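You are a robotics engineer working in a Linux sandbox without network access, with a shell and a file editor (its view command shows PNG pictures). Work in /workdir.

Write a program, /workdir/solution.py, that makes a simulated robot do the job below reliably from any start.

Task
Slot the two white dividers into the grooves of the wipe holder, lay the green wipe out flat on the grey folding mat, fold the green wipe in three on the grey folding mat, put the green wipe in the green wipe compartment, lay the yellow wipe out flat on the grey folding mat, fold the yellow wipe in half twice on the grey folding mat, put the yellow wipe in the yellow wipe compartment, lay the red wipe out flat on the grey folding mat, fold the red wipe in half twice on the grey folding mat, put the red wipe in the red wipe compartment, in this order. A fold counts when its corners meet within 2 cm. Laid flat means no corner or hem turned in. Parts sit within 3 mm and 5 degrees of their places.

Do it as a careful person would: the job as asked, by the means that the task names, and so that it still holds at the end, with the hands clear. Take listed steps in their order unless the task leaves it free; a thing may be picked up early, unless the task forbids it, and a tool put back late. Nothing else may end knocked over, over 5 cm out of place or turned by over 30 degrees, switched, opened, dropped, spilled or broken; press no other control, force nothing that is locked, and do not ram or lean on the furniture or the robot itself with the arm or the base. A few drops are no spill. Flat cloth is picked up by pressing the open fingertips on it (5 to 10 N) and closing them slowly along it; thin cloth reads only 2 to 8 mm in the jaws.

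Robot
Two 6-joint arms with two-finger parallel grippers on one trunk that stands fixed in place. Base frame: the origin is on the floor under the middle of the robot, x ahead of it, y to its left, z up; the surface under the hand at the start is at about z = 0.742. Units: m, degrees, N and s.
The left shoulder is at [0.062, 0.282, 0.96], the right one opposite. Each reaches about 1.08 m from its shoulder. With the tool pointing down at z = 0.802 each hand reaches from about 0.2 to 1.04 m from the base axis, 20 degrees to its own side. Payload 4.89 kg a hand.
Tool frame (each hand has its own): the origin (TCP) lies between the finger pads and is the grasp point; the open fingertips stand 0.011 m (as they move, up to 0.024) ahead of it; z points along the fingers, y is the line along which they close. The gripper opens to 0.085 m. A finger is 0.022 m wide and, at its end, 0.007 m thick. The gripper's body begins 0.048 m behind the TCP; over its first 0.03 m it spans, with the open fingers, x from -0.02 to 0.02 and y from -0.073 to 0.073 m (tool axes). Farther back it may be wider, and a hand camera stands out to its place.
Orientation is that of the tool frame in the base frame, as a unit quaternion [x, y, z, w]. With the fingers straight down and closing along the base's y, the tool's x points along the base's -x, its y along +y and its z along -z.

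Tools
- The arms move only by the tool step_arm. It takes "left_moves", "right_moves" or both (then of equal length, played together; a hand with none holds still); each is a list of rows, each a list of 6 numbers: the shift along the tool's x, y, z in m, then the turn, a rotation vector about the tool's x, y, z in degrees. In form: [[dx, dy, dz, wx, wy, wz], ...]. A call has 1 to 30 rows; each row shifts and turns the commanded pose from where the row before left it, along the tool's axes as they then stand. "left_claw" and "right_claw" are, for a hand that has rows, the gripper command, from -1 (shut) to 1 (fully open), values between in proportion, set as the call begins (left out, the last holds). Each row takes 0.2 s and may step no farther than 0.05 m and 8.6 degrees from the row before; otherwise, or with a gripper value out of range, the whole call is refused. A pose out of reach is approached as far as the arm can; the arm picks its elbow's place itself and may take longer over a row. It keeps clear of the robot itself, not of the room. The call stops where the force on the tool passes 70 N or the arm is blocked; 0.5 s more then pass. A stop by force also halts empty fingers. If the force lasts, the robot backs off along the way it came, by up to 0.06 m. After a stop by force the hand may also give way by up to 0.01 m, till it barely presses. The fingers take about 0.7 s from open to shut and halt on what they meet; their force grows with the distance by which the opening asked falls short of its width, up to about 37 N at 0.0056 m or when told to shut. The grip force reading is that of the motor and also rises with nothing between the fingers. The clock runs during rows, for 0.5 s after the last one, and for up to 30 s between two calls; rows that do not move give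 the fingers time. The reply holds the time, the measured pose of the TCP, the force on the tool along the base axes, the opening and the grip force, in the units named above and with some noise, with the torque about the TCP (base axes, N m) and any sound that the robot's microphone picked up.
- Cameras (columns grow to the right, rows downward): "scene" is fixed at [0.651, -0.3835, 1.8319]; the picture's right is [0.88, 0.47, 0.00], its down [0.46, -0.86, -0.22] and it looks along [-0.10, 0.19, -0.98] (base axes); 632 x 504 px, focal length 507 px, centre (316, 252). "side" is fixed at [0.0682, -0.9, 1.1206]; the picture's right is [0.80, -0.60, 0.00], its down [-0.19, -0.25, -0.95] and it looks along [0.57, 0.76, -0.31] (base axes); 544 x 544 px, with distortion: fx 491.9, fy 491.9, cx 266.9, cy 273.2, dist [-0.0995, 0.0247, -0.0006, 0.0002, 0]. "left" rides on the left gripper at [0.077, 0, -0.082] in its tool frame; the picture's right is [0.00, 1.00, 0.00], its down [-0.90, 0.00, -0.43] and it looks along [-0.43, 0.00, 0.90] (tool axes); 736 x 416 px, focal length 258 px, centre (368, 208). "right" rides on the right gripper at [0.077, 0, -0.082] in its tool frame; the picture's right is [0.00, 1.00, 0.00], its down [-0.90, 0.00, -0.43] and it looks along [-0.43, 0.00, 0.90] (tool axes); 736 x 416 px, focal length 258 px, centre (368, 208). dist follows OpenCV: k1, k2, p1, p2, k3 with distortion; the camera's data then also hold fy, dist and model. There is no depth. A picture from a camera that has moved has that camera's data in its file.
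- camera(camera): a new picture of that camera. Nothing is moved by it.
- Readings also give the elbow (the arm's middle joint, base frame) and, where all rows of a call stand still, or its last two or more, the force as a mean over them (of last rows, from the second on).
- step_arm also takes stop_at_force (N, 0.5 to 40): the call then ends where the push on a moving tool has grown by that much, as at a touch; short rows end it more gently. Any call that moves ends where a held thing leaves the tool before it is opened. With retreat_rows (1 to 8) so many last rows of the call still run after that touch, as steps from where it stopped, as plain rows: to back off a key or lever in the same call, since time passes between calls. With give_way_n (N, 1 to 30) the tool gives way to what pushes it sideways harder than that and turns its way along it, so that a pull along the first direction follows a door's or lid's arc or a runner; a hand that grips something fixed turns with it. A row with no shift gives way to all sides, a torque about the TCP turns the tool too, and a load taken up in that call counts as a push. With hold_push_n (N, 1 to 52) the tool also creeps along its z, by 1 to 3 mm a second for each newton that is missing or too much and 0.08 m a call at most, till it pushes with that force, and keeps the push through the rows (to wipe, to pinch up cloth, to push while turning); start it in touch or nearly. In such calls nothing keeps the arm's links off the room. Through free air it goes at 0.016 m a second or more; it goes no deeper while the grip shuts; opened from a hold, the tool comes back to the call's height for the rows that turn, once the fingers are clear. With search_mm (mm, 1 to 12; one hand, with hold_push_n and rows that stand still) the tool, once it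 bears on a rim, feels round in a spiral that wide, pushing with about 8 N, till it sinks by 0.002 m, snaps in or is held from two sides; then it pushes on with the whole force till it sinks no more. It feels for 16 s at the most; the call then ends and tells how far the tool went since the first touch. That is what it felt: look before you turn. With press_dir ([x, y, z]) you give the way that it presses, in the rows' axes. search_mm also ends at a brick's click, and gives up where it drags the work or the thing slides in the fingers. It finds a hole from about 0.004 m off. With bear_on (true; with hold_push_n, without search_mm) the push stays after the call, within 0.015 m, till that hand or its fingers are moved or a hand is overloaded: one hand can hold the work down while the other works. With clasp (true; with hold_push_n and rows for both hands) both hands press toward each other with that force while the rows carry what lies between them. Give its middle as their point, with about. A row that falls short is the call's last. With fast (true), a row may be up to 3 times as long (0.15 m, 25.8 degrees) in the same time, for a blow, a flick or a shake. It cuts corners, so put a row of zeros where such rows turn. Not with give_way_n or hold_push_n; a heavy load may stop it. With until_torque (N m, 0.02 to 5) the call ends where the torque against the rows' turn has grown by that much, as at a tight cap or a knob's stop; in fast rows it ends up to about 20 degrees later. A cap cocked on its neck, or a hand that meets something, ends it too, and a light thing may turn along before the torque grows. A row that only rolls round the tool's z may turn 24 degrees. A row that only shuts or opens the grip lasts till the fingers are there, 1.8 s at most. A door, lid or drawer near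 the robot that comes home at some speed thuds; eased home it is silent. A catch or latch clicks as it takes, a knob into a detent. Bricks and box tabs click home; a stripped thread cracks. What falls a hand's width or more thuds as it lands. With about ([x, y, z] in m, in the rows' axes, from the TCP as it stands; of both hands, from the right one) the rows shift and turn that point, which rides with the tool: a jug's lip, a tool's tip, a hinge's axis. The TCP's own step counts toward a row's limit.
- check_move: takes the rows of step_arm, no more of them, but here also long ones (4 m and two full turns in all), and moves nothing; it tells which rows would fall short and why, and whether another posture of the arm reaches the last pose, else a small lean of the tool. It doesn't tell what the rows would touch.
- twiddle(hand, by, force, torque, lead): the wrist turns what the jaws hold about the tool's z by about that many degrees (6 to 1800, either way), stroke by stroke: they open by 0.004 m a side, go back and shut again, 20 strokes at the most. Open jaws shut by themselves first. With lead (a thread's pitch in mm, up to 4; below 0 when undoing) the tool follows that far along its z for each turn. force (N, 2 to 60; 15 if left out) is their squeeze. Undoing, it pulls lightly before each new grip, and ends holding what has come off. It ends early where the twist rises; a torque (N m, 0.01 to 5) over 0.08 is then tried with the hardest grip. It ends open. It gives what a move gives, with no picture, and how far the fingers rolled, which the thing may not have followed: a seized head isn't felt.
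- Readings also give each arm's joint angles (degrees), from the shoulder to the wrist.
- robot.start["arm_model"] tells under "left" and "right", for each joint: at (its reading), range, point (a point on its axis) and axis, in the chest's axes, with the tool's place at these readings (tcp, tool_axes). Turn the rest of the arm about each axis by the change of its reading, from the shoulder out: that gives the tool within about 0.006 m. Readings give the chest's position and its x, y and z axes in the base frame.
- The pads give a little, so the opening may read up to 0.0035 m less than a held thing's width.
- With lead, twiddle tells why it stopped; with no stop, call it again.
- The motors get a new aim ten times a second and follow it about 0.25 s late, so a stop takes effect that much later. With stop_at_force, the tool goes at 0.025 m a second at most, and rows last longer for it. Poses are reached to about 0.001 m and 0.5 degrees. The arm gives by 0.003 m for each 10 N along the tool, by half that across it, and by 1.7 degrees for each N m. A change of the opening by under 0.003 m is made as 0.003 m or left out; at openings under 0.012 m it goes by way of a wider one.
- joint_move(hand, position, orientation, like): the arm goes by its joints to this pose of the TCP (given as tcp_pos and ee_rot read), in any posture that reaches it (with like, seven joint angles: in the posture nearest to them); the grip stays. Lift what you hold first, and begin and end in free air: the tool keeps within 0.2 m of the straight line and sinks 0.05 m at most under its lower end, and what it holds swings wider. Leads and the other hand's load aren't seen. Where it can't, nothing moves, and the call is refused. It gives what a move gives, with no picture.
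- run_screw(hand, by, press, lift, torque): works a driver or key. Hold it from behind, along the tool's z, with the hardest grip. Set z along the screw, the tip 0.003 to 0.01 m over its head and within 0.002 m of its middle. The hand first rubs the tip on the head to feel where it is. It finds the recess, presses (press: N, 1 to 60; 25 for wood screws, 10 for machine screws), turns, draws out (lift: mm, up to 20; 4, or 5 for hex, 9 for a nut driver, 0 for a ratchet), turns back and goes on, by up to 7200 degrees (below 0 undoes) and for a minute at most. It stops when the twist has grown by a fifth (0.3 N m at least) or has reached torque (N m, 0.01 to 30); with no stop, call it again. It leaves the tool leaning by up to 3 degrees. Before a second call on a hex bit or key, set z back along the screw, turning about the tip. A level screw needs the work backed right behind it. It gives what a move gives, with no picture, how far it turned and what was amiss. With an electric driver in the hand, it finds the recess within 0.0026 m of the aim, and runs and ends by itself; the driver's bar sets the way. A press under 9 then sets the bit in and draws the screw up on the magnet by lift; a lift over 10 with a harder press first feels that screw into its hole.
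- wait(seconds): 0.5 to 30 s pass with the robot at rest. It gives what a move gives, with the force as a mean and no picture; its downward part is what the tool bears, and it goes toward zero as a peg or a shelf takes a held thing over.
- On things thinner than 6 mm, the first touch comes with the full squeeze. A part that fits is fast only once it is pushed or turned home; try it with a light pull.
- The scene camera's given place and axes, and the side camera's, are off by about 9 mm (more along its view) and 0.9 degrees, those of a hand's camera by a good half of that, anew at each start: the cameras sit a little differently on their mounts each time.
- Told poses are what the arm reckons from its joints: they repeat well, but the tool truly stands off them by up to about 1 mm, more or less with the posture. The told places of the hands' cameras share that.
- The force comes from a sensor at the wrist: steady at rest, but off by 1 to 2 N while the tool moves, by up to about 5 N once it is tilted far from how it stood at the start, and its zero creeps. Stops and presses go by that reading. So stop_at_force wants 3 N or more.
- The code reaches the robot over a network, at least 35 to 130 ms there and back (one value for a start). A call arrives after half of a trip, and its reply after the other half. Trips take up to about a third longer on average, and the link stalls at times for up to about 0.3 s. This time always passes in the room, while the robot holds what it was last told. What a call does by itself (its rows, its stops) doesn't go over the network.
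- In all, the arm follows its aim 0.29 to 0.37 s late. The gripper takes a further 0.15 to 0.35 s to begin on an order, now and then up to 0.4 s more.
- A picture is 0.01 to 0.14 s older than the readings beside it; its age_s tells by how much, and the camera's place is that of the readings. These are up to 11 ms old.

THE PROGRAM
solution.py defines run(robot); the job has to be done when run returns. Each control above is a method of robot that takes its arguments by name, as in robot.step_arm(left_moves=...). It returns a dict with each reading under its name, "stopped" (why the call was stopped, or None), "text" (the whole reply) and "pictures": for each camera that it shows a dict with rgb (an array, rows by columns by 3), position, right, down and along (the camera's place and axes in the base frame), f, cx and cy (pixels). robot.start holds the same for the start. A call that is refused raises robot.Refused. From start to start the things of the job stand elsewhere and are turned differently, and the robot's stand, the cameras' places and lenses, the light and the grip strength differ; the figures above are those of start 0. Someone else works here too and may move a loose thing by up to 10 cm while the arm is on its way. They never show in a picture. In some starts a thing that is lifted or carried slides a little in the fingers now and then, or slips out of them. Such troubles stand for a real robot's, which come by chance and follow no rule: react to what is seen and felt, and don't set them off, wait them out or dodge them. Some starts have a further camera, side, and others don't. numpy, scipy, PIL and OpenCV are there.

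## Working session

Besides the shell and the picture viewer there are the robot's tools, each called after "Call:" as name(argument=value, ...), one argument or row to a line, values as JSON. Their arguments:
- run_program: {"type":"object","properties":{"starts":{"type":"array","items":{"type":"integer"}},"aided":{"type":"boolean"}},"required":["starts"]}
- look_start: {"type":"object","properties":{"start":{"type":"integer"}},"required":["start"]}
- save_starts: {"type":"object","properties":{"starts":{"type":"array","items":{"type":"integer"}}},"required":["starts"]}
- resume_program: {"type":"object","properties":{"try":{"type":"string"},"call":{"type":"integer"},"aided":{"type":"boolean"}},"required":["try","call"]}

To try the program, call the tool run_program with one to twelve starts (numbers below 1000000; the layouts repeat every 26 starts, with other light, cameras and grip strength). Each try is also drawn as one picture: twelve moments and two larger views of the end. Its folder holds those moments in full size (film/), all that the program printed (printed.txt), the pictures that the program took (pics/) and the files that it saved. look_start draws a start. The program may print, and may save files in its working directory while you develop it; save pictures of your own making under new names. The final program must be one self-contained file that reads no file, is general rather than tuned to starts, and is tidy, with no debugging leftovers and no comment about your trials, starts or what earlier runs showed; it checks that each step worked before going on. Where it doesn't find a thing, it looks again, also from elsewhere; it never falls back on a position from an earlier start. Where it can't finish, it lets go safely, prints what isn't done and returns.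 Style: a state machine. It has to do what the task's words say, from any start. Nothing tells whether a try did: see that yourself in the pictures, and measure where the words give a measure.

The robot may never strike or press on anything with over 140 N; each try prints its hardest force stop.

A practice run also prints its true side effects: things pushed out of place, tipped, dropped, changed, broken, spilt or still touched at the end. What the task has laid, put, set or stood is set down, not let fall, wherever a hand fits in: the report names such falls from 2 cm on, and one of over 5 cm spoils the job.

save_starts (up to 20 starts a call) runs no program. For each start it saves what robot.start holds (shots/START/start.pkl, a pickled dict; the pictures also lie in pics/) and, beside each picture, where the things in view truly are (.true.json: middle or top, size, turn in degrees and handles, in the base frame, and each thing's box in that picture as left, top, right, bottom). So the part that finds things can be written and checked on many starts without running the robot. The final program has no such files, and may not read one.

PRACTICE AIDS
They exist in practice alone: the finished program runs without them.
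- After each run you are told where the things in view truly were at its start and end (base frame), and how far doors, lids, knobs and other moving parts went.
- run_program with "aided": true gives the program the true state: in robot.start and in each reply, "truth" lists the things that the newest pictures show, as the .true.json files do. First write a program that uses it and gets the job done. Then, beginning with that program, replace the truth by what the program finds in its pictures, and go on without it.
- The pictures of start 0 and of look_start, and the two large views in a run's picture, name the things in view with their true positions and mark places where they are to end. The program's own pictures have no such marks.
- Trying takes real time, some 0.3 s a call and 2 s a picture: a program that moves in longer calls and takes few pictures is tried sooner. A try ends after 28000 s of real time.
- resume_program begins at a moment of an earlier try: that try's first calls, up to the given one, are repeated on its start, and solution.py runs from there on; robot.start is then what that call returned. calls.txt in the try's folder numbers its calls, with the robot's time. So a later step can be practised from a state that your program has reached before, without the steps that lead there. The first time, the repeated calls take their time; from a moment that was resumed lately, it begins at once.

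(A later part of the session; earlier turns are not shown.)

```bash
cd /workdir; cat src/j_fold.py src/k_job.py; cat dev/full.py
```

```text
# ---------------------------------------------------------------- folding and putting away

# A wipe's size along the mat's x and y, as shares of its side: flat, and after each fold.
IN_THREE = ((1.0, 1.0), (1 / 3, 1.0))
IN_HALF_TWICE = ((1.0, 1.0), (1.0, 1 / 2), (1 / 2, 1 / 2))
FOLDS = {"green": IN_THREE, "yellow": IN_HALF_TWICE, "red": IN_HALF_TWICE}
TABLE_EDGE = -0.19          # along the mat's x
OVERHANG = 0.025            # by so much the end of a halved wipe sticks out, to be taken by its faces
TWO_LAYERS = 0.00215        # the jaws read more than this with two flat layers between them
RIDGE_INSET = 0.015         # a fold is pinched up this far from its ends


def place_between(near, far, share):
    """Where that share of a flat wipe's side lies; the far hem, which the hands held last, stays a little gathered."""
    return near + (0.5 * (FRINGE + share * WIPE_SIDE) + 0.5 * share * (dist(near, far) + 2 * FRINGE)) * unit(far - near)


def slanted_pose(point, z, inward, opening, turn, lean=45.0):
    """Slanted jaws, one above the other, with the lower pad's end at the point and this high above the mat."""
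    angle = np.radians(lean)
    tip = at(point, MAT_Z + z) + max(opening, 0.004) / 2 * at(np.cos(angle) * inward, np.sin(angle))
    pose = Pose.with_tip(tip, wrap(heading(inward) + turn), lean * inward)
    return pose.shifted(tip_shortfall(opening) * pose.axes[:, 2])


class Folder:
    """Folds a wipe that lies flat on the mat and puts it in its compartment.
    A fold is made by pinching up its line with both hands and laying it down to one side."""

    def __init__(self, cell, cloth, colour):
        self.cell, self.arms, self.cloth, self.colour = cell, cell.arms, cloth, colour
        self.compartment = Frame(cell.holder.place(LABELS[colour]), cell.holder.turn)
        self.side = self.length = WIPE_SIDE
        self.crest = float(np.clip(cell.mat.origin[0] - cell.mat.origin[1] - 0.41, 0.035, 0.12))     # the mat's y of the first fold in half
        self.misses = 0         # of the overhanging corner
        self.curled_up = False  # it stood too high for the fingers at the last miss

    def has_size(self, sheet, folds, frame):
        """Whether the outline is that of the wipe after so many true folds."""
        excess = sheet.size_in(frame) - self.side * np.array(FOLDS[self.colour][folds])[:, None]
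        log('SIZE', folds, (1000 * excess).round().tolist(), 'miss', (1000 * sheet.missing).round(), 'dent', (1000 * sheet.dents).round())  #DBG
        return -0.03 < excess.min() and excess.max() < 0.025 and (self.cell.keeper or sheet.missing.max() < 0.025 and sheet.dents.max() < 0.015)

    def measure(self, folds):
        """The folded wipe's outline, seen from straight above the last fold, which stands up."""
        if FOLDS[self.colour] is IN_THREE:
            hand, target, height, yaw = "right", (0.10, 0.0), 0.36, 0.0
        elif folds == 1:
            hand, target, height, yaw = "right", (-0.08, self.crest - 0.07), 0.30, 90.0
        else:
            hand, target, height, yaw = "right", (-0.02, self.crest - 0.07), 0.24, -90.0
        mat = self.cell.mat
        view = self.cell.look_at(hand, mat.place(target), height, mat.turn + yaw)
        shape, whole = wipe_shape(view, self.colour, self.cell.holder, mat.origin, z=MAT_Z + 2 * folds * PLY)
        dbg_fold(self.cell, self.colour, f'look{folds}')  #DBG
        if not whole:
            raise StepFailed("the folded wipe is not in view")
        sheet = Sheet(shape)
        log('OUT', (1000 * mat.local(sheet.in_frame(mat))).round().astype(int).tolist())  #DBG
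        if not (self.has_size(sheet, folds, mat) and sheet.is_square_to(mat)):
            raise StepFailed("the fold is not true")
        return sheet

    def fold(self, sheet):
        """Makes the first fold of a flat wipe."""
        self.side, self.length = sheet.sides.mean(), sheet.size_in(self.cell.mat)[0].mean()
        self.misses, self.curled_up = 0, False
        if FOLDS[self.colour] is IN_THREE:
            self.fold_in_three(sheet)
        else:
            self.fold_in_half(sheet)

    def fold_in_three(self, sheet):
        """The line a third in from the near hem goes onto the far hem; the near third trails and lies on top."""
        near_right, far_right, far_left, near_left = sheet.in_frame(self.cell.mat)
        way = unit(far_left + far_right - near_left - near_right)
        sides = {"left": (near_left, far_left), "right": (near_right, far_right)}
        grips = {h: Ridge(place_between(near, far, 0.3125) - SIDE[h] * 0.015 * perp(way), heading(way) - 90 * SIDE[h])
                 for h, (near, far) in sides.items()}
        self.cloth.pinch(grips, self.colour, sheet.shape)

        def path(lean):
            return self.swing(way, (0.03, 0.045, 0.0), (0.075, 0.088, 0.0), (0.10, 0.086, 0.2 * lean),
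                              (0.135, 0.045, 0.67 * lean), (0.5625 * self.side + P['gfar'], 0.009, lean))

        lean = next((lean for lean in range(P['glean'], 0, -5)
                     if all(self.arms.spare_reach(h, poses[-1]) > 0.04 for h, poses in path(lean).items())), 0)
        log('lean', lean)  #DBG
        self.cloth.carry(path(lean), step=0.018, ease=2)
        self.slip_off({h: way for h in HANDS})
        dbg_now(self.cell, self.colour, 'turned')  #DBG
        if lean < P['iron_below']:
            self.pat_down({h: far - SIDE[h] * 0.015 * perp(way) for h, (_, far) in sides.items()}, way)

    def fold_in_half(self, sheet):
        """The halved wipe is drawn leftward onto the mat, with its near end over the table's edge.
        The left hand keeps hold of that end."""
        arms, mat = self.arms, self.cell.mat
        near_right, far_right, far_left, near_left = sheet.in_frame(mat)
        near, far = (near_right + near_left) / 2, (far_right + far_left) / 2
        ahead, leftward = unit(far - near), toward(mat.turn + 90)
        self.cloth.pinch({"left": Ridge(near + RIDGE_INSET * ahead, heading(ahead)),
                          "right": Ridge(far - RIDGE_INSET * ahead, heading(ahead))}, self.colour, sheet.shape)
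        end = TABLE_EDGE - P['over'] + RIDGE_INSET
        along = {"left": end, "right": end + dist(arms.aim["left"].tip, arms.aim["right"].tip)}

        def paths(*places):
            """A place is a distance short of the goal, a height and a lean backward."""
            return {h: [Pose.with_tip(at(mat.place((along[h] + P['slide'] * short, self.crest - short)), MAT_Z + z), mat.turn, -lean * leftward)
                        for short, z, lean in places] for h in HANDS}

        lean = next((lean for lean in range(P['lean1'], 0, -5)
                     if all(arms.spare_reach(h, p[0]) > 0.02 for h, p in paths((0.0, 0.008, lean)).items())), 0)
        log('lean', lean)  #DBG
        run = min(self.crest + 0.145, 0.22)
        hung = paths((run, 0.142, 0.0))
        self.cloth.carry({h: [arms.aim[h].raised(0.142)] + hung[h] for h in HANDS}, step=0.035, ease=3)
        dbg_hang(self.cloth, 'left', 'hung')  #DBG
        self.cloth.carry(paths((run - 0.01, 0.130, 0.0), (0.14, 0.118, 0.0), (0.095, 0.104, 0.1 * lean), (0.04, 0.06, 0.6 * lean), (0.0, 0.008, lean)),
                         step=0.018, ease=2)
        self.slip_off({"right": leftward})
        self.cell.keeper = "left"

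    def take_corner(self, sheet):
        """The right hand gets one finger under the hems' corner that overhangs the table, swings it up and shuts on it.
        Tells whether it holds both layers; if not, it has let go again."""
        arms, mat = self.arms, self.cell.mat
        near, far = sheet.in_frame(mat)[:2]
        inward = unit(far - near)
        on_table = (mat.local(far)[0] - TABLE_EDGE) / (inward @ toward(mat.turn))
        overhang = self.length - on_table
        log('OVER', round(1000 * overhang), round(1000 * (TABLE_EDGE - mat.local(near)[0])), round(1000 * self.length), round(1000 * self.side))  #DBG
        if abs(overhang - OVERHANG) > 0.015:
            raise StepFailed("the wipe does not overhang the table as it should")
        brink = far - on_table * inward + P['hem'] * perp(inward)

        def pose(out, z, opening=FULL_OPENING):
            return slanted_pose(brink - out * inward, z, inward, opening, 90)

        self.cloth.approach({"right": pose(overhang + 0.008, -0.012)}, FULL_OPENING, self.colour, sheet.shape)
        arms.move({"right": pose(0.005, -0.044)}, step=0.014, rest=1)
        swing = [pose(max(out * overhang, 0.005), max(z * overhang, -0.044)) for out, z in ((0.1, -1.35), (0.38, -0.6), (0.25, 0.08))]
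        top = (0.25 * overhang - P['inn'], 0.004 if self.curled_up else P['up'])
        arms.move({"right": swing + [pose(*top)]}, step=0.009)
        if P['snaps']: snap(self.cell.robot, 'right')  #DBG
        for opening in (0.05, 0.024):
            arms.move({"right": pose(*top, opening)}, opening=opening, rest=2)
        if P['snaps']: snap(self.cell.robot, 'right')  #DBG
        arms.grip(["right"], 0.0, rest=1)
        if P['snaps']: snap(self.cell.robot, 'right')  #DBG
        log('PINCH', 'face', arms.opening('right'), arms.opening('left'))  #DBG
        dbg_now(self.cell, self.colour, 'pinched')  #DBG
        self.inset = overhang + P['bite']
        if arms.opening("right") > TWO_LAYERS:
            return True
        self.misses += 1
        self.curled_up = arms.opening("right") < HELD and not self.curled_up
        arms.move({"right": pose(*top, 0.04)}, opening=0.04, rest=2)
        arms.move({"right": [pose(overhang + 0.008, 0.0, 0.04), pose(overhang + 0.02, 0.06, 0.04)]}, step=0.012)
        if self.misses > 2:
            raise StepFailed("the fingers did not catch the corner")
        return False

    def fold_in_half_again(self, sheet):
        """Both hands turn the near end over onto the far one: the left holds it by the first fold, the right by the hems."""
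        arms = self.arms
        near_right, far_right, far_left, near_left = sheet.in_frame(self.cell.mat)
        way = unit(far_left + far_right - near_left - near_right)
        starts = {h: arms.aim[h].tip[:2] for h in HANDS}
        goals = {h: starts[h] + ((far - starts[h]) @ way - inset) * way - P['aside'] * perp(way)
                 for h, far, inset in (("left", far_left, RIDGE_INSET + P['kplace']), ("right", far_right, self.inset))}

        def tip(hand, share, z):
            return at(starts[hand] + share * (goals[hand] - starts[hand]), MAT_Z + z)

        def hems(share, z, lean):
            return Pose.with_tip(tip("right", share, z), heading(way) + 90, lean * way)

        def fold(share, z, roll, back, lean):
            return Pose.with_tip(tip("left", share, z), heading(way) + roll, -back * way - lean * perp(way))

        lean = next((lean for lean in range(45, 0, -5) if arms.spare_reach("right", hems(1.1, 0.02, -lean)) > 0.02), 0)
        roll = next((roll for roll in range(180, 120, -2) if arms.spare_reach("left", fold(1.0, 0.011, roll, 0.0, P['klean'])) > 0.015), 120)
        log('lean', lean, 'roll', roll)  #DBG
        arc = ((0.15, 0.055), (0.33, 0.095), (0.5, 0.105), (0.71, 0.085), (0.89, 0.04), (1.0, 0.011))
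        leans = (30.0, 10.0, 0.0, -0.25 * lean, -0.67 * lean, -lean)
        turns = ((28.0, 20.0, 42.0), (58.0, 18.0, 56.0), (88.0, 8.0, 64.0), (115.0, 0.0, 64.0), (0.9 * roll, 0.0, 60.0), (roll, 0.0, P['klean']))
        self.cloth.carry({"right": [hems(*place, lean) for place, lean in zip(arc, leans)],
                          "left": [fold(*place, *turn) for place, turn in zip(arc, turns)]}, step=0.018, ease=2)
        dbg_now(self.cell, self.colour, 'placed')  #DBG
        if P['snaps']: snap(self.cell.robot, 'right', None); snap(self.cell.robot, 'left', None)  #DBG
        self.cell.keeper = None
        self.slip_off({"right": way, "left": perp(way)})

    def swing(self, way, *places):
        """Paths for both hands; a place is a distance along `way`, a height and a lean backward."""
        return {h: [Pose.with_tip(at(here.tip[:2] + along * way, MAT_Z + z), here.yaw, np.asarray(here.lean) - lean * way)
                    for along, z, lean in places] for h, here in self.arms.aim.items()}

    def slip_off(self, ways):
        """Opens the leaning jaws and draws them off over the edge that they held."""
        arms = self.arms
        arms.move({h: arms.aim[h].raised(0.005) for h in ways}, opening=0.016, rest=1)
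        arms.move({h: [arms.within_reach(h, arms.aim[h].shifted(at(ahead * way, up))) for ahead, up in ((0.025, 0.012), (0.035, 0.06))]
                   for h, way in ways.items()}, step=0.015)

    def pat_down(self, ends, way):
        """The shut fingers come from behind, tip over the ends of a fold that stands up and press them."""
        arms = self.arms

        def poses(*places):
            return {h: [arms.within_reach(h, Pose.with_tip(at(end - back * way, MAT_Z + 3 * PLY + up), arms.aim[h].yaw))
                        for back, up in places] for h, end in ends.items()}

        arms.move(poses((0.040, 0.05), (0.036, 0.020)), opening=0.0, step=0.025)
        arms.move(poses((0.022, 0.014), (0.014, 0.008), (0.009, 0.002)), step=0.009, rest=1)
        arms.move(poses((0.009, 0.05)), step=0.025)

    def stow(self, sheet):
        if FOLDS[self.colour] is IN_THREE:
            self.stow_strip(sheet)
        else:
            self.stow_square(sheet)

    def inside(self, yaw, *places):
        """Poses with the fingertips at places in the compartment's frame."""
        return [Pose.with_tip(at(self.compartment.place((x, y)), z), self.compartment.turn + yaw) for x, y, z in places]

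    def stow_strip(self, sheet):
        """The right hand takes the strip by its right end and tows it over the wall into its compartment."""
        arms, opening = self.arms, 0.04
        near_right, far_right, far_left, near_left = sheet.in_frame(self.cell.mat)
        right, left = (near_right + far_right) / 2, (near_left + far_left) / 2
        grip = Grip(right, unit(left - right), heading(left - right) - 90, 3, bite=P['gbite'])
        self.cloth.pinch({"right": self.cloth.fitted("right", grip) or grip}, self.colour, sheet.shape)
        dbg_now(self.cell, self.colour, 'pinched')  #DBG
        aside = -np.clip(self.compartment.local(left)[0], -0.04, 0.04)      # steering wide brings the tail into line
        path = self.inside(0.0, (0.8 * aside, 0.19, RIM_Z + 0.055), (0.5 * aside, 0.0, RIM_Z + 0.05),
                           (0.0, -0.06, RIM_Z + 0.01), (0.0, -0.142 + grip.bite, FLOOR_Z + 0.008))
        if P['snaps']: snap(self.cell.robot, 'right', (slice(100, 416), slice(168, 568)))  #DBG
        self.cloth.carry({"right": [arms.aim["right"].raised(0.06)]}, step=0.025, ease=2)
        dbg_now(self.cell, self.colour, 'pinched up')  #DBG
        if P['snaps']: snap(self.cell.robot, 'right', (slice(100, 416), slice(168, 568)))  #DBG
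        self.cloth.carry({"right": path}, step=0.025, ease=2)
        arms.grip(["right"], opening)
        low = FLOOR_Z + 0.0065 - tip_shortfall(opening)
        arms.move({"right": self.inside(0.0, (0.0, -0.142 + grip.bite, low), (0.0, -0.133, low), (0.0, -0.133, low + 0.07))}, step=0.014)

    def stow_square(self, sheet):
        """The right hand takes the square by its last fold, hangs it outside the compartment and draws it in over the wall."""
        arms, bite = self.arms, P['sbite']
        near_right, far_right, far_left, near_left = sheet.in_frame(self.cell.mat)
        nose = (near_right + near_left) / 2
        inward = unit(sheet.middle - nose)
        grip = Grip(nose, inward, heading(inward) - 90, 4, bite=bite, tug=P['tug'])
        self.cloth.pinch({"right": self.cloth.fitted("right", grip) or grip}, self.colour, sheet.shape)
        dbg_now(self.cell, self.colour, 'pinched')  #DBG
        if P['snaps']: snap(self.cell.robot, 'right')  #DBG
        here, yaw = arms.aim["right"], 90.0

        def places(*places):
            return self.inside(yaw, *[(x, 0.0, z) for x, z in places])

        lifted = [Pose.with_tip(at(here.tip[:2] + 0.02 * inward, MAT_Z + 0.06), here.yaw, 0.4 * np.asarray(here.lean)),
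                  Pose.with_tip(at(here.tip[:2] + 0.06 * inward, RIM_Z + 0.16), here.yaw)]
        self.cloth.carry({"right": lifted + places((-0.13, RIM_Z + 0.16))}, step=0.035, ease=3)
        dbg_hang(self.cloth, 'right', 'high %.4f' % self.arms.opening('right'))  #DBG
        if P['snaps']: snap(self.cell.robot, 'right', None)  #DBG
        self.cloth.carry({"right": places((-0.13, RIM_Z + 0.09), (-0.06, RIM_Z + 0.08), (0.04 - bite, RIM_Z + 0.035),
                                          (0.063 - bite, FLOOR_Z + 0.008))}, step=0.022, ease=2)
        if P['snaps']: snap(self.cell.robot, 'right')  #DBG
        dbg_now(self.cell, self.colour, 'laid')  #DBG
        arms.grip(["right"], 0.03)
        arms.move({"right": places((0.063 - bite, FLOOR_Z + 0.035), (0.063 - bite, FLOOR_Z + 0.08))}, step=0.014)

    def is_stowed(self):
        """Whether the wipe lies folded within the walls of its compartment."""
        place = self.compartment
        view = self.cell.look_at("right", place.origin, 0.33)
        dbg_fold(self.cell, self.colour, 'STOWED')  #DBG
        shape, whole = wipe_shape(view, self.colour, self.cell.holder, place.origin, 0.25, FLOOR_Z + 0.005)
        if not whole:
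            return False
        beyond = (np.abs(place.local(shape.points)) - COMPARTMENT_HALF[self.colour]).max()
        log('BEYOND', round(1000 * beyond), (1000 * place.local(shape.middle)).round())  #DBG
        return self.has_size(Sheet(shape), -1, place) and beyond < 0.008


# ---------------------------------------------------------------- the job

class State(Enum):
    SURVEY = auto()
    CHECK_SLOT = auto()
    TAKE_DIVIDER = auto()
    SLOT_DIVIDER = auto()
    INSPECT_WIPE = auto()
    DRAW_OUT = auto()
    SPREAD = auto()
    STROKE = auto()
    FOLD = auto()
    CHECK_FOLD = auto()
    TAKE_CORNER = auto()
    FOLD_AGAIN = auto()
    STOW = auto()
    CHECK_STOWED = auto()
    DONE = auto()
    GIVE_UP = auto()


# How often a state may be entered for one divider or wipe, and where to go on when it fails.
LIMITS = {State.SURVEY: (3, State.SURVEY),
          State.CHECK_SLOT: (10, State.CHECK_SLOT),
          State.TAKE_DIVIDER: (6, State.CHECK_SLOT),
          State.SLOT_DIVIDER: (6, State.CHECK_SLOT),
          State.INSPECT_WIPE: (P['looks'], State.INSPECT_WIPE),
          State.DRAW_OUT: (15, State.INSPECT_WIPE),
          State.SPREAD: (25, State.INSPECT_WIPE),
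          State.STROKE: (12, State.INSPECT_WIPE),
          State.FOLD: (14, State.INSPECT_WIPE),
          State.CHECK_FOLD: (40, State.INSPECT_WIPE),
          State.TAKE_CORNER: (20, State.INSPECT_WIPE),
          State.FOLD_AGAIN: (14, State.INSPECT_WIPE),
          State.STOW: (8, State.CHECK_FOLD),
          State.CHECK_STOWED: (8, State.CHECK_STOWED)}


class Job:
    """The state machine. Each state's method does one step and returns the next state."""

    def __init__(self, robot):
        self.cell = Cell(robot)
        self.cloth, self.dividers = Cloth(self.cell), Dividers(self.cell)
        self.slots, self.colours = list(range(len(SLOTS))), list(FOLDS)
        self.visits = Counter()
        self.previous = None
        self.flattener = self.folder = self.sheet = self.grips = None
        self.folds = 0

    def run(self, state=State.SURVEY):
        while state in LIMITS:
            limit, on_failure = LIMITS[state]
            self.visits[state] += 1
            if self.visits[state] > limit:
                break
            log('STATE', state.name, self.colours[:1], round(self.cell.arms.reading['t']))  #DBG
            try:
                following = getattr(self, state.name.lower())()
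            except (StepFailed, self.cell.robot.Refused) as failure:
                print(f"{state.name.lower().replace('_', ' ')}: {failure}")
                log('FAILED', failure)  #DBG
                self.free_hands()
                following = on_failure
            self.previous, state = state, following
        self.finish()

    def free_hands(self):
        try:
            if self.slots:
                self.dividers.let_go()
            else:
                self.cloth.let_go()
        except (StepFailed, self.cell.robot.Refused) as failure:
            print(f"letting go: {failure}")

    def finish(self):
        self.free_hands()
        try:
            self.cell.travel({h: self.cell.parked(h) for h in HANDS})
        except (StepFailed, self.cell.robot.Refused) as failure:
            print(f"parking: {failure}")
        left_over = [f"divider {k + 1}" for k in self.slots] + [f"the {colour} wipe" for colour in self.colours]
        print("Not done: " + ", ".join(left_over) if left_over else "Done.")
        log('END', left_over, round(self.cell.arms.reading['t']))  #DBG

    def next_thing(self):
        self.visits.clear()
        if self.slots:
            return State.TAKE_DIVIDER
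        if not self.colours:
            return State.DONE
        self.flattener = Flattener(self.cell, self.cloth, self.colours[0])
        self.folder = Folder(self.cell, self.cloth, self.colours[0])
        return State.INSPECT_WIPE

    def survey(self):
        self.cell.survey()
        return self.next_thing()

    def take_divider(self):
        self.dividers.pick(self.dividers.locate())
        return State.SLOT_DIVIDER

    def slot_divider(self):
        self.dividers.insert(self.slots[0], self.visits[State.SLOT_DIVIDER] - 1)
        return State.CHECK_SLOT

    def check_slot(self):
        if not self.dividers.is_seated(self.slots[0]):
            return State.TAKE_DIVIDER
        self.slots.pop(0)
        return self.next_thing()

    def find_wipe(self):
        """The wipe's outline: over the mat first, then all over the table, and from close by."""
        cell, colour = self.cell, self.colours[0]
        for hand, place in (("left", (0.0, 0.0)), ("left", (0.1, 0.3)), ("right", (0.05, -0.35)), ("left", (0.3, 0.0))):
            view = cell.look_at(hand, cell.mat.place(place), 0.45)
            shape, whole = wipe_shape(view, colour, cell.holder, cell.mat.origin)
            if whole and dist(shape.middle, cell.mat.origin) < 0.15:
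                return shape
            shape, _ = wipe_shape(view, colour, cell.holder, cell.mat.place((0.15, 0.0)), 0.6)
            if shape:
                hand = "left" if cell.mat.local(shape.middle)[1] > -0.1 else "right"
                view = cell.look_at(hand, shape.middle, 0.36, heading(shape.middle - cell.arms.shoulder[hand][:2]))
                shape, _ = wipe_shape(view, colour, cell.holder, shape.middle, 0.3)
                if shape:
                    return shape
        raise StepFailed(f"the {colour} wipe was not found")

    def inspect_wipe(self):
        mat, shape = self.cell.mat, self.find_wipe()
        dbg_fold(self.cell, self.colours[0], 'look0')  #DBG
        sheet = self.sheet = Sheet(shape)
        on_mat = np.all(np.abs(mat.local(shape.points)) < np.add(MAT_HALF, 0.004))
        log('SHEET', (1000 * sheet.sides).round(), 'miss', (1000 * sheet.missing).round(), 'dent', (1000 * sheet.dents).round(), round(1000 * sheet.skew), on_mat)  #DBG
        if sheet.is_flat() and on_mat and sheet.is_square_to(mat):
            return State.FOLD
        if sheet.is_open() and on_mat and MOST_MISSING <= sheet.missing.max() < 0.035 and self.previous is not State.STROKE:
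            return State.STROKE
        if dist(shape.middle, mat.origin) > 0.2 or self.flattener.is_stuck(shape):
            return State.DRAW_OUT
        self.grips = self.flattener.spreading_grips(shape)
        return State.SPREAD if self.grips else State.DRAW_OUT

    def draw_out(self):
        self.flattener.draw_out(self.sheet.shape)
        return State.INSPECT_WIPE

    def spread(self):
        self.flattener.spread(self.sheet.shape, self.grips)
        return State.INSPECT_WIPE

    def stroke(self):
        self.flattener.stroke_corners(self.sheet)
        return State.INSPECT_WIPE

    def fold(self):
        self.folder.fold(self.sheet)
        self.folds = 1
        return State.CHECK_FOLD

    def check_fold(self):
        self.sheet = self.folder.measure(self.folds)
        return State.TAKE_CORNER if self.cell.keeper else State.STOW

    def take_corner(self):
        return State.FOLD_AGAIN if self.folder.take_corner(self.sheet) else State.CHECK_FOLD

    def fold_again(self):
        self.folder.fold_in_half_again(self.sheet)
        self.folds = 2
        return State.CHECK_FOLD

    def stow(self):
        self.folder.stow(self.sheet)
        return State.CHECK_STOWED

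    def check_stowed(self):
        if not self.folder.is_stowed() and P['redo']:
            return State.INSPECT_WIPE
        self.colours.pop(0)
        return self.next_thing()


def run(robot):
    Job(robot).run()
P['redo'] = False; LIMITS[State.INSPECT_WIPE] = (18, State.INSPECT_WIPE)
_next = Job.next_thing
def _nt(self):
    P['colour'] = self.colours[0] if self.colours else None
    return _next(self)
Job.next_thing = _nt
run = guarded(run)
```

```bash
cd /workdir; cat src/c_camera.py src/e_cell.py src/g_shape.py
```

```text
# ---------------------------------------------------------------- cameras

MAT_Z = 0.741
CELL = 0.001                # metres per pixel of a top view
FINGER_SHADE = np.array([(0, 416), (0, 400), (175, 325), (250, 247), (292, 247), (292, 300), (262, 380),
                         (474, 380), (444, 300), (444, 247), (492, 247), (565, 325), (736, 400), (736, 416)])


class View:
    """A picture with its camera. `error` holds the camera's shift and turn on its mount,
    in its own axes, and the share by which its focal length is off."""

    def __init__(self, name, picture, error):
        self.name, self.picture, self.rgb = name, picture, np.asarray(picture["rgb"])
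        told = np.column_stack([picture[k] for k in ("right", "down", "along")])
        self.axes = told @ Rotation.from_rotvec(error[3:6]).as_matrix()
        self.position = np.asarray(picture["position"]) + told @ error[:3]
        self.centre = np.array([picture["cx"], picture["cy"]]) - 0.5
        self.focal = picture["f"] * (1 + error[6])

    def with_error(self, error):
        return View(self.name, self.picture, error)

    def project(self, points):
        local = (np.asarray(points) - self.position) @ self.axes
        return self.centre + self.focal * local[..., :2] / np.maximum(local[..., 2:], 1e-3)

    def rays(self, pixels):
        flat = (np.asarray(pixels, float) - self.centre) / self.focal
        return np.concatenate([flat, np.ones_like(flat[..., :1])], axis=-1) @ self.axes.T

    def on_plane(self, pixels, z):
        rays = self.rays(pixels)
        return self.position + rays * (np.asarray(z)[..., None] - self.position[2]) / rays[..., 2:]

    def clear(self):
        """1 where the picture shows the room, 0 where the hand's own fingers are."""
        mask = np.ones(self.rgb.shape[:2], np.float32)
        if self.name in HANDS:
            cv2.fillPoly(mask, [FINGER_SHADE.astype(np.int32)], 0.0)
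            if self.picture.get("opening", FULL_OPENING) < 0.08:
                mask[228:, 250:492] = 0.0
        return mask

    def sample(self, image, points):
        pixels = self.project(points).astype(np.float32)
        return cv2.remap(np.asarray(image, np.float32), pixels[..., 0], pixels[..., 1], cv2.INTER_LINEAR)


@dataclass(frozen=True)
class Frame:
    """A place and a turn (degrees) on the table."""
    origin: np.ndarray
    turn: float = 0.0

    def direction(self, local):
        local = np.asarray(local, float)
        return local[..., :1] * toward(self.turn) + local[..., 1:2] * toward(self.turn + 90)

    def place(self, local):
        return self.origin + self.direction(local)

    def local(self, points):
        shift = np.asarray(points)[..., :2] - self.origin
        return np.stack([shift @ toward(self.turn), shift @ toward(self.turn + 90)], axis=-1)


class TopView:
    """A picture redrawn as seen from straight above; columns run along x and rows along y."""

    def __init__(self, view, middle, half, z=MAT_Z, cell=CELL):
        self.view, self.cell = view, cell
        self.corner = np.asarray(middle, float)[:2] - half
        steps = np.arange(int(2 * half / cell)) * cell
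        x, y = np.meshgrid(self.corner[0] + steps, self.corner[1] + steps)
        self.grid = np.dstack([x, y, np.full_like(x, z)])
        self.rgb = view.sample(view.rgb, self.grid)
        self.seen = view.sample(view.clear(), self.grid) > 0.99

    def to_table(self, pixels):
        return self.corner + np.asarray(pixels, float) * self.cell

    def to_pixels(self, points):
        return (np.asarray(points)[..., :2] - self.corner) / self.cell

    def covered_by(self, frame, half_size):
        return np.all(np.abs(frame.local(self.grid)) <= half_size, axis=-1)


def lifted(points, z):
    points = np.asarray(points, float)
    return np.concatenate([points, np.full_like(points[..., :1], z)], axis=-1)


def rectangle(middle, half_size):
    return np.asarray(middle) + np.array([(-1, -1), (1, -1), (1, 1), (-1, 1)]) * np.asarray(half_size)


def find_edges(view, image, points, outward, z, reach, contrast):
    """Looks along `outward` from each point for a rise of the image; gives the pixels and which were found."""
    steps = np.linspace(-reach, reach, 2 * int(reach / 0.0004) + 1)
    lines = lifted(points[:, None] + outward[:, None] * steps[:, None], z)
    profile = view.sample(image, lines)
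    slope = ndimage.gaussian_filter1d(profile, 2.5, axis=1, order=1, mode="nearest")
    best = np.clip(slope.argmax(axis=1), 1, len(steps) - 2)
    rows = np.arange(len(points))
    before, peak, after = (slope[rows, best + k] for k in (-1, 0, 1))
    offset = steps[best] + (steps[1] - steps[0]) * 0.5 * (after - before) / np.maximum(2 * peak - before - after, 1e-6)
    rise = profile[rows, np.minimum(best + 6, len(steps) - 1)] - profile[rows, np.maximum(best - 6, 0)]
    found = (view.sample(view.clear(), lines).min(axis=1) > 0.99) & (rise > contrast) & (np.abs(offset) < reach)
    return view.project(lifted(points + outward * offset[:, None], z)), found


# ---------------------------------------------------------------- the work cell

TRAVEL_Z = 0.90             # a TCP at this height clears everything on the table


class Cell:
    """The arms and the cameras, with what is known of the holder and the mat."""

    def __init__(self, robot):
        self.robot = robot
        self.arms = Arms(robot)
        self.errors = {name: np.zeros(7) for name in ("scene", *HANDS)}
        self.gains = {name: np.ones(3) for name in self.errors}
        self.holder = self.mat = None
        self.keeper = None      # a hand that keeps hold of a wipe while the other one works

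    def look(self, camera):
        reply = self.robot.camera(camera=camera)
        picture = dict(reply["pictures"][camera])
        picture["rgb"] = np.asarray(picture["rgb"], np.float32) * self.gains[camera].astype(np.float32)
        if camera in HANDS:
            picture["opening"] = self.arms.opening(camera)
        view = View(camera, picture, self.errors[camera])
        dbg_look(self, view, reply)  #DBG
        return view

    def travel(self, goals, opening=FULL_OPENING):
        """Takes empty hands to their goals, by way of a height that is clear."""
        arms = self.arms
        low = {h: arms.aim[h].raised(max(0.0, TRAVEL_Z - 0.04 - arms.aim[h].pos[2])) for h in goals}
        if any(dist(low[h].pos, arms.aim[h].pos) > 0.02 for h in goals):
            arms.move({h: arms.within_reach(h, low[h]) for h in goals}, step=0.1, fast=True)
        paths = {}
        for h, goal in goals.items():
            over = [p.at_height(max(p.pos[2], TRAVEL_Z)) for p in (arms.aim[h], goal)]
            paths[h] = [arms.within_reach(h, p) for p in over] + [goal]
        for _ in range(2):
            arms.move(paths, step=0.13, opening=opening, fast=True)
            if all(dist(arms.measured(h).pos, goals[h].pos) < 0.008 for h in goals):
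                return
            paths = goals
        raise StepFailed("a hand did not get to its place")

    def parked(self, hand):
        """A pose beside the mat, out of the other hand's way."""
        middle = self.mat.origin if self.mat else (0.55, 0.0)
        return Pose(np.array([0.48, middle[1] + SIDE[hand] * 0.42, 1.05]))

    def make_room(self, goals):
        """The goals, with a hand that has nothing to do sent out of the way."""
        return {h: self.parked(h) for h in HANDS if h != self.keeper} | goals

    def viewpoint(self, hand, target, height, yaw=0.0, z=MAT_Z):
        """The pose whose camera, `height` above the target, has it in the middle of its clear field."""
        shift = 0.077 - 0.19 * height
        pose = Pose(at(np.asarray(target)[:2] + shift * toward(yaw), z + height - 0.082), yaw)
        return self.arms.within_reach(hand, pose)

    def look_at(self, hand, target, height, yaw=0.0):
        """A picture from above the target, with the other hand out of the way."""
        self.travel(self.make_room({hand: self.viewpoint(hand, target, height, yaw)}))
        return self.look(hand)

    def survey(self):
        """Finds the holder and the mat, and calibrates the cameras on their edges."""
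        self.travel({h: self.parked(h) for h in HANDS})
        views = self._first_sight()
        holder, mat = self.holder, self.mat
        rounds = [(mat.origin, 0.45, 0.0, holder.place((-0.03, 0.0)), 0.36, 0.0),
                  (mat.place((0.0, -0.08)), 0.30, -80.0, holder.place((-0.01, -0.08)), 0.24, -90.0),
                  (mat.place((-0.04, 0.06)), 0.26, 60.0, holder.place((-0.01, -0.02)), 0.22, 90.0)]
        for left_target, left_height, left_yaw, right_target, right_height, right_yaw in rounds:
            self.travel({"left": self.viewpoint("left", left_target, left_height, left_yaw),
                         "right": self.viewpoint("right", right_target, right_height, right_yaw)})
            views += [self.look(h) for h in HANDS]
        holder = find_holder(views[-5]) or holder
        mat = find_mat(views[-6]) or mat
        sightings = []
        for view in views:
            guesses = (self.holder, self.mat) if view.name == "scene" else (holder, mat)
            for marks, guess in zip((HOLDER_MARKS, MAT_MARKS), guesses):
                _, pixels, found = marks.trace(view, guess)
                if found.sum() >= 12:
                    sightings.append((view, marks, pixels, found))
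        holder, mat, errors, misfit = adjust(sightings, holder, mat)
        log('survey', holder, mat, {k: (v * 1000).round(1).tolist() for k, v in errors.items()}, misfit, [(v.name[0], int(f.sum())) for v, _, _, f in sightings])  #DBG
        if misfit > 0.001 or not set(HANDS) <= set(errors):
            raise StepFailed("the pictures of the holder and the mat do not agree")
        self.holder, self.mat = holder, mat
        self.errors.update(errors)
        for name in self.gains:
            self._balance([v.with_error(self.errors[name]) for v in views if v.name == name])

    def _first_sight(self):
        """A rough idea of the holder and the mat: from the scene camera, else from the hands'."""
        views = [self.look("scene")]
        self.holder, self.mat = find_holder(views[0]), find_mat(views[0])
        if self.holder and self.mat:
            return views
        for hand, y in (("right", -0.35), ("right", -0.1), ("left", 0.1), ("left", 0.35)):
            view = self.look_at(hand, (0.6, y), 0.5)
            self.holder, self.mat = self.holder or find_holder(view), self.mat or find_mat(view)
            if self.holder and self.mat:
                return []
        raise StepFailed("the holder or the mat was not found")

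    def _balance(self, views):
        """Takes out a camera's colour cast, with the grey mat as the reference."""
        tops = [TopView(view, self.mat.origin, 0.15, cell=0.005) for view in views]
        grey = np.concatenate([top.rgb[top.seen] for top in tops] or [np.zeros((0, 3))])
        if len(grey) > 200:
            grey = np.median(grey, axis=0)
            self.gains[views[0].name] *= grey.mean() / grey * MAT_TINT


# ---------------------------------------------------------------- the outline of a wipe

WIPE_SIDE = 0.277
FRINGE = 0.003              # an outline runs this far outside the hem
SATURATION = {"green": 0.2, "yellow": 0.36, "red": 0.3}     # the least that each wipe shows


@dataclass
class Corner:
    """A point of an outline where two straight stretches meet."""
    point: np.ndarray
    edges: tuple            # unit vectors along the two stretches, away from the point
    lengths: tuple          # how far each of them stays straight
    angle: float
    blunt: float            # how far the outline stays behind the point


def line_through(points):
    middle = points.mean(axis=0)
    along = np.linalg.svd(points - middle, full_matrices=False)[2][0]
    return middle, along * np.sign(along @ (points[-1] - points[0]))


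def meeting(first, second):
    (p, u), (q, v) = first, second
    return p + u * cross(q - p, v) / cross(u, v)


class Shape:
    """The outline of a wipe on the table, anticlockwise, with a point every millimetre."""

    def __init__(self, outline):
        outline = ndimage.gaussian_filter1d(np.asarray(outline, float), 1.5, axis=0, mode="wrap")
        if cv2.contourArea(outline.astype(np.float32), oriented=True) < 0:
            outline = outline[::-1]
        loop = np.vstack([outline, outline[:1]])
        run = np.r_[0.0, np.cumsum(np.linalg.norm(np.diff(loop, axis=0), axis=1))]
        steps = np.arange(0.0, run[-1], 0.001)
        self.points = np.c_[np.interp(steps, run, loop[:, 0]), np.interp(steps, run, loop[:, 1])]
        self._millimetres = (1000 * self.points).astype(np.float32)
        moments = cv2.moments(self._millimetres)
        self.area = moments["m00"] * 1e-6
        self.middle = np.array([moments["m10"], moments["m01"]]) / moments["m00"] / 1000

    def depth(self, point):
        """How far the point is inside the outline; below zero it is outside."""
        return cv2.pointPolygonTest(self._millimetres, tuple(1000.0 * np.asarray(point[:2])), True) / 1000

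    def stretch(self, index, first, last):
        """The points from `first` to `last` millimetres on from a point; negative counts backward."""
        way = 1 if last >= first else -1
        return self.points[(index + np.arange(first, last + way, way)) % len(self.points)]

    def inward(self, index, span=12):
        ends = self.stretch(index, -span, span)
        return perp(unit(ends[-1] - ends[0]))

    def corners(self):
        before = self.points - np.roll(self.points, 20, axis=0)
        after = np.roll(self.points, -20, axis=0) - self.points
        bend = np.degrees(np.arctan2(cross(before.T, after.T), (before * after).sum(axis=1)))
        peaks = np.flatnonzero((bend > 35) & (bend == ndimage.maximum_filter1d(bend, 41, mode="wrap")))
        corners = []
        for index in peaks:
            lines = [line_through(self.stretch(index, 10 * way, 50 * way)) for way in (1, -1)]
            angle = np.degrees(np.arccos(np.clip(lines[0][1] @ lines[1][1], -1, 1)))
            if 25 < angle < 140:
                point = meeting(*lines)
                reaches = [self._straight(index, way, point) for way in (1, -1)]
                corners.append(Corner(point, tuple(line[1] for line in lines), tuple(reaches), angle, -self.depth(point)))
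        return corners

    def frame_corners(self):
        """The corners, anticlockwise, of the quadrilateral that the middle parts of four sides make."""
        corners = cv2.boxPoints(cv2.minAreaRect(self._millimetres)) / 1000.0
        if cross(corners[1] - corners[0], corners[2] - corners[1]) < 0:
            corners = corners[::-1]
        for band in (0.03, 0.012):
            lines = []
            for a, b in zip(corners, np.roll(corners, -1, axis=0)):
                along, aside = (self.points - a) @ unit(b - a) / dist(a, b), cross(unit(b - a), (self.points - a).T)
                chosen = np.flatnonzero((np.abs(along - 0.5) < 0.36) & (np.abs(aside) < band))
                lines.append(line_through(self.points[chosen]) if len(chosen) > 20 else (a, unit(b - a)))
            corners = np.array([meeting(lines[k - 1], lines[k]) for k in range(4)])
        return corners

    def _straight(self, index, way, start):
        length = 0.0
        for last in range(30, 300, 5):
            points = self.stretch(index, 8 * way, last * way)
            sway = cross(unit(points[-1] - start), (points - start).T)
            if np.abs(sway).max() > 0.004 + 0.02 * last / 1000:
                break
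            length = dist(points[-1], start)
        return length


def wipe_mask(top, colour):
    smooth = cv2.GaussianBlur(top.rgb, (0, 0), 0.001 / top.cell)
    return colour_mask(smooth, colour, SATURATION[colour]) & top.seen


def wipe_shape(view, colour, holder, near, half=0.36, z=MAT_Z):
    """The outline of a wipe, and whether all of it is in view; or (None, False)."""
    top = TopView(view, near, half, z, cell=CELL if half < 0.4 else 2 * CELL)
    speck = 0.0021 / top.cell
    mask = opened(closed(opened(wipe_mask(top, colour), speck), 2 * speck), speck)
    label = top.covered_by(Frame(holder.place(LABELS[colour]), holder.turn), np.add(LABEL_HALF, 0.012))
    for outline in outlines(mask)[:3]:
        if (filled(outline, mask.shape) & ~label).sum() * top.cell ** 2 > 0.003:
            border = grown(~np.pad(top.seen, 1), 3)[1:-1, 1:-1]
            cut = border[outline[:, 1].astype(int), outline[:, 0].astype(int)].mean()
            return Shape(top.to_table(outline)), cut < 0.01
    return None, False


def has_moved(view, colour, shape):
    """Whether a close picture shows bare ground where the wipe was."""
    top = TopView(view, shape.middle, 0.25, cell=0.003)
    inside = ~grown(~filled(top.to_pixels(shape.points), top.seen.shape), 5) & ~grown(~top.seen, 6)
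    inside &= np.linalg.norm(top.grid[..., :2] - view.position[:2], axis=-1) < 0.16
    bare = inside & ~wipe_mask(top, colour)
    log('moved?', int(inside.sum()), int(bare.sum()))  #DBG
    return bare.sum() > max(60, 0.15 * inside.sum())


def hem_between_fingers(view, colour, point, ahead):
    """How far ahead of the point the cloth begins, in a picture from a hand that stands on it."""
    steps = np.arange(-0.006, 0.012, 0.0005)
    grid = point + steps[:, None, None] * ahead + np.linspace(-0.010, 0.010, 11)[:, None] * perp(ahead)
    cloth = colour_mask(view.sample(view.rgb, lifted(grid, MAT_Z + 0.001)), colour, SATURATION[colour]).mean(axis=1) > 0.5
    return float(steps[np.argmax(cloth)]) if cloth.any() else 0.0
```

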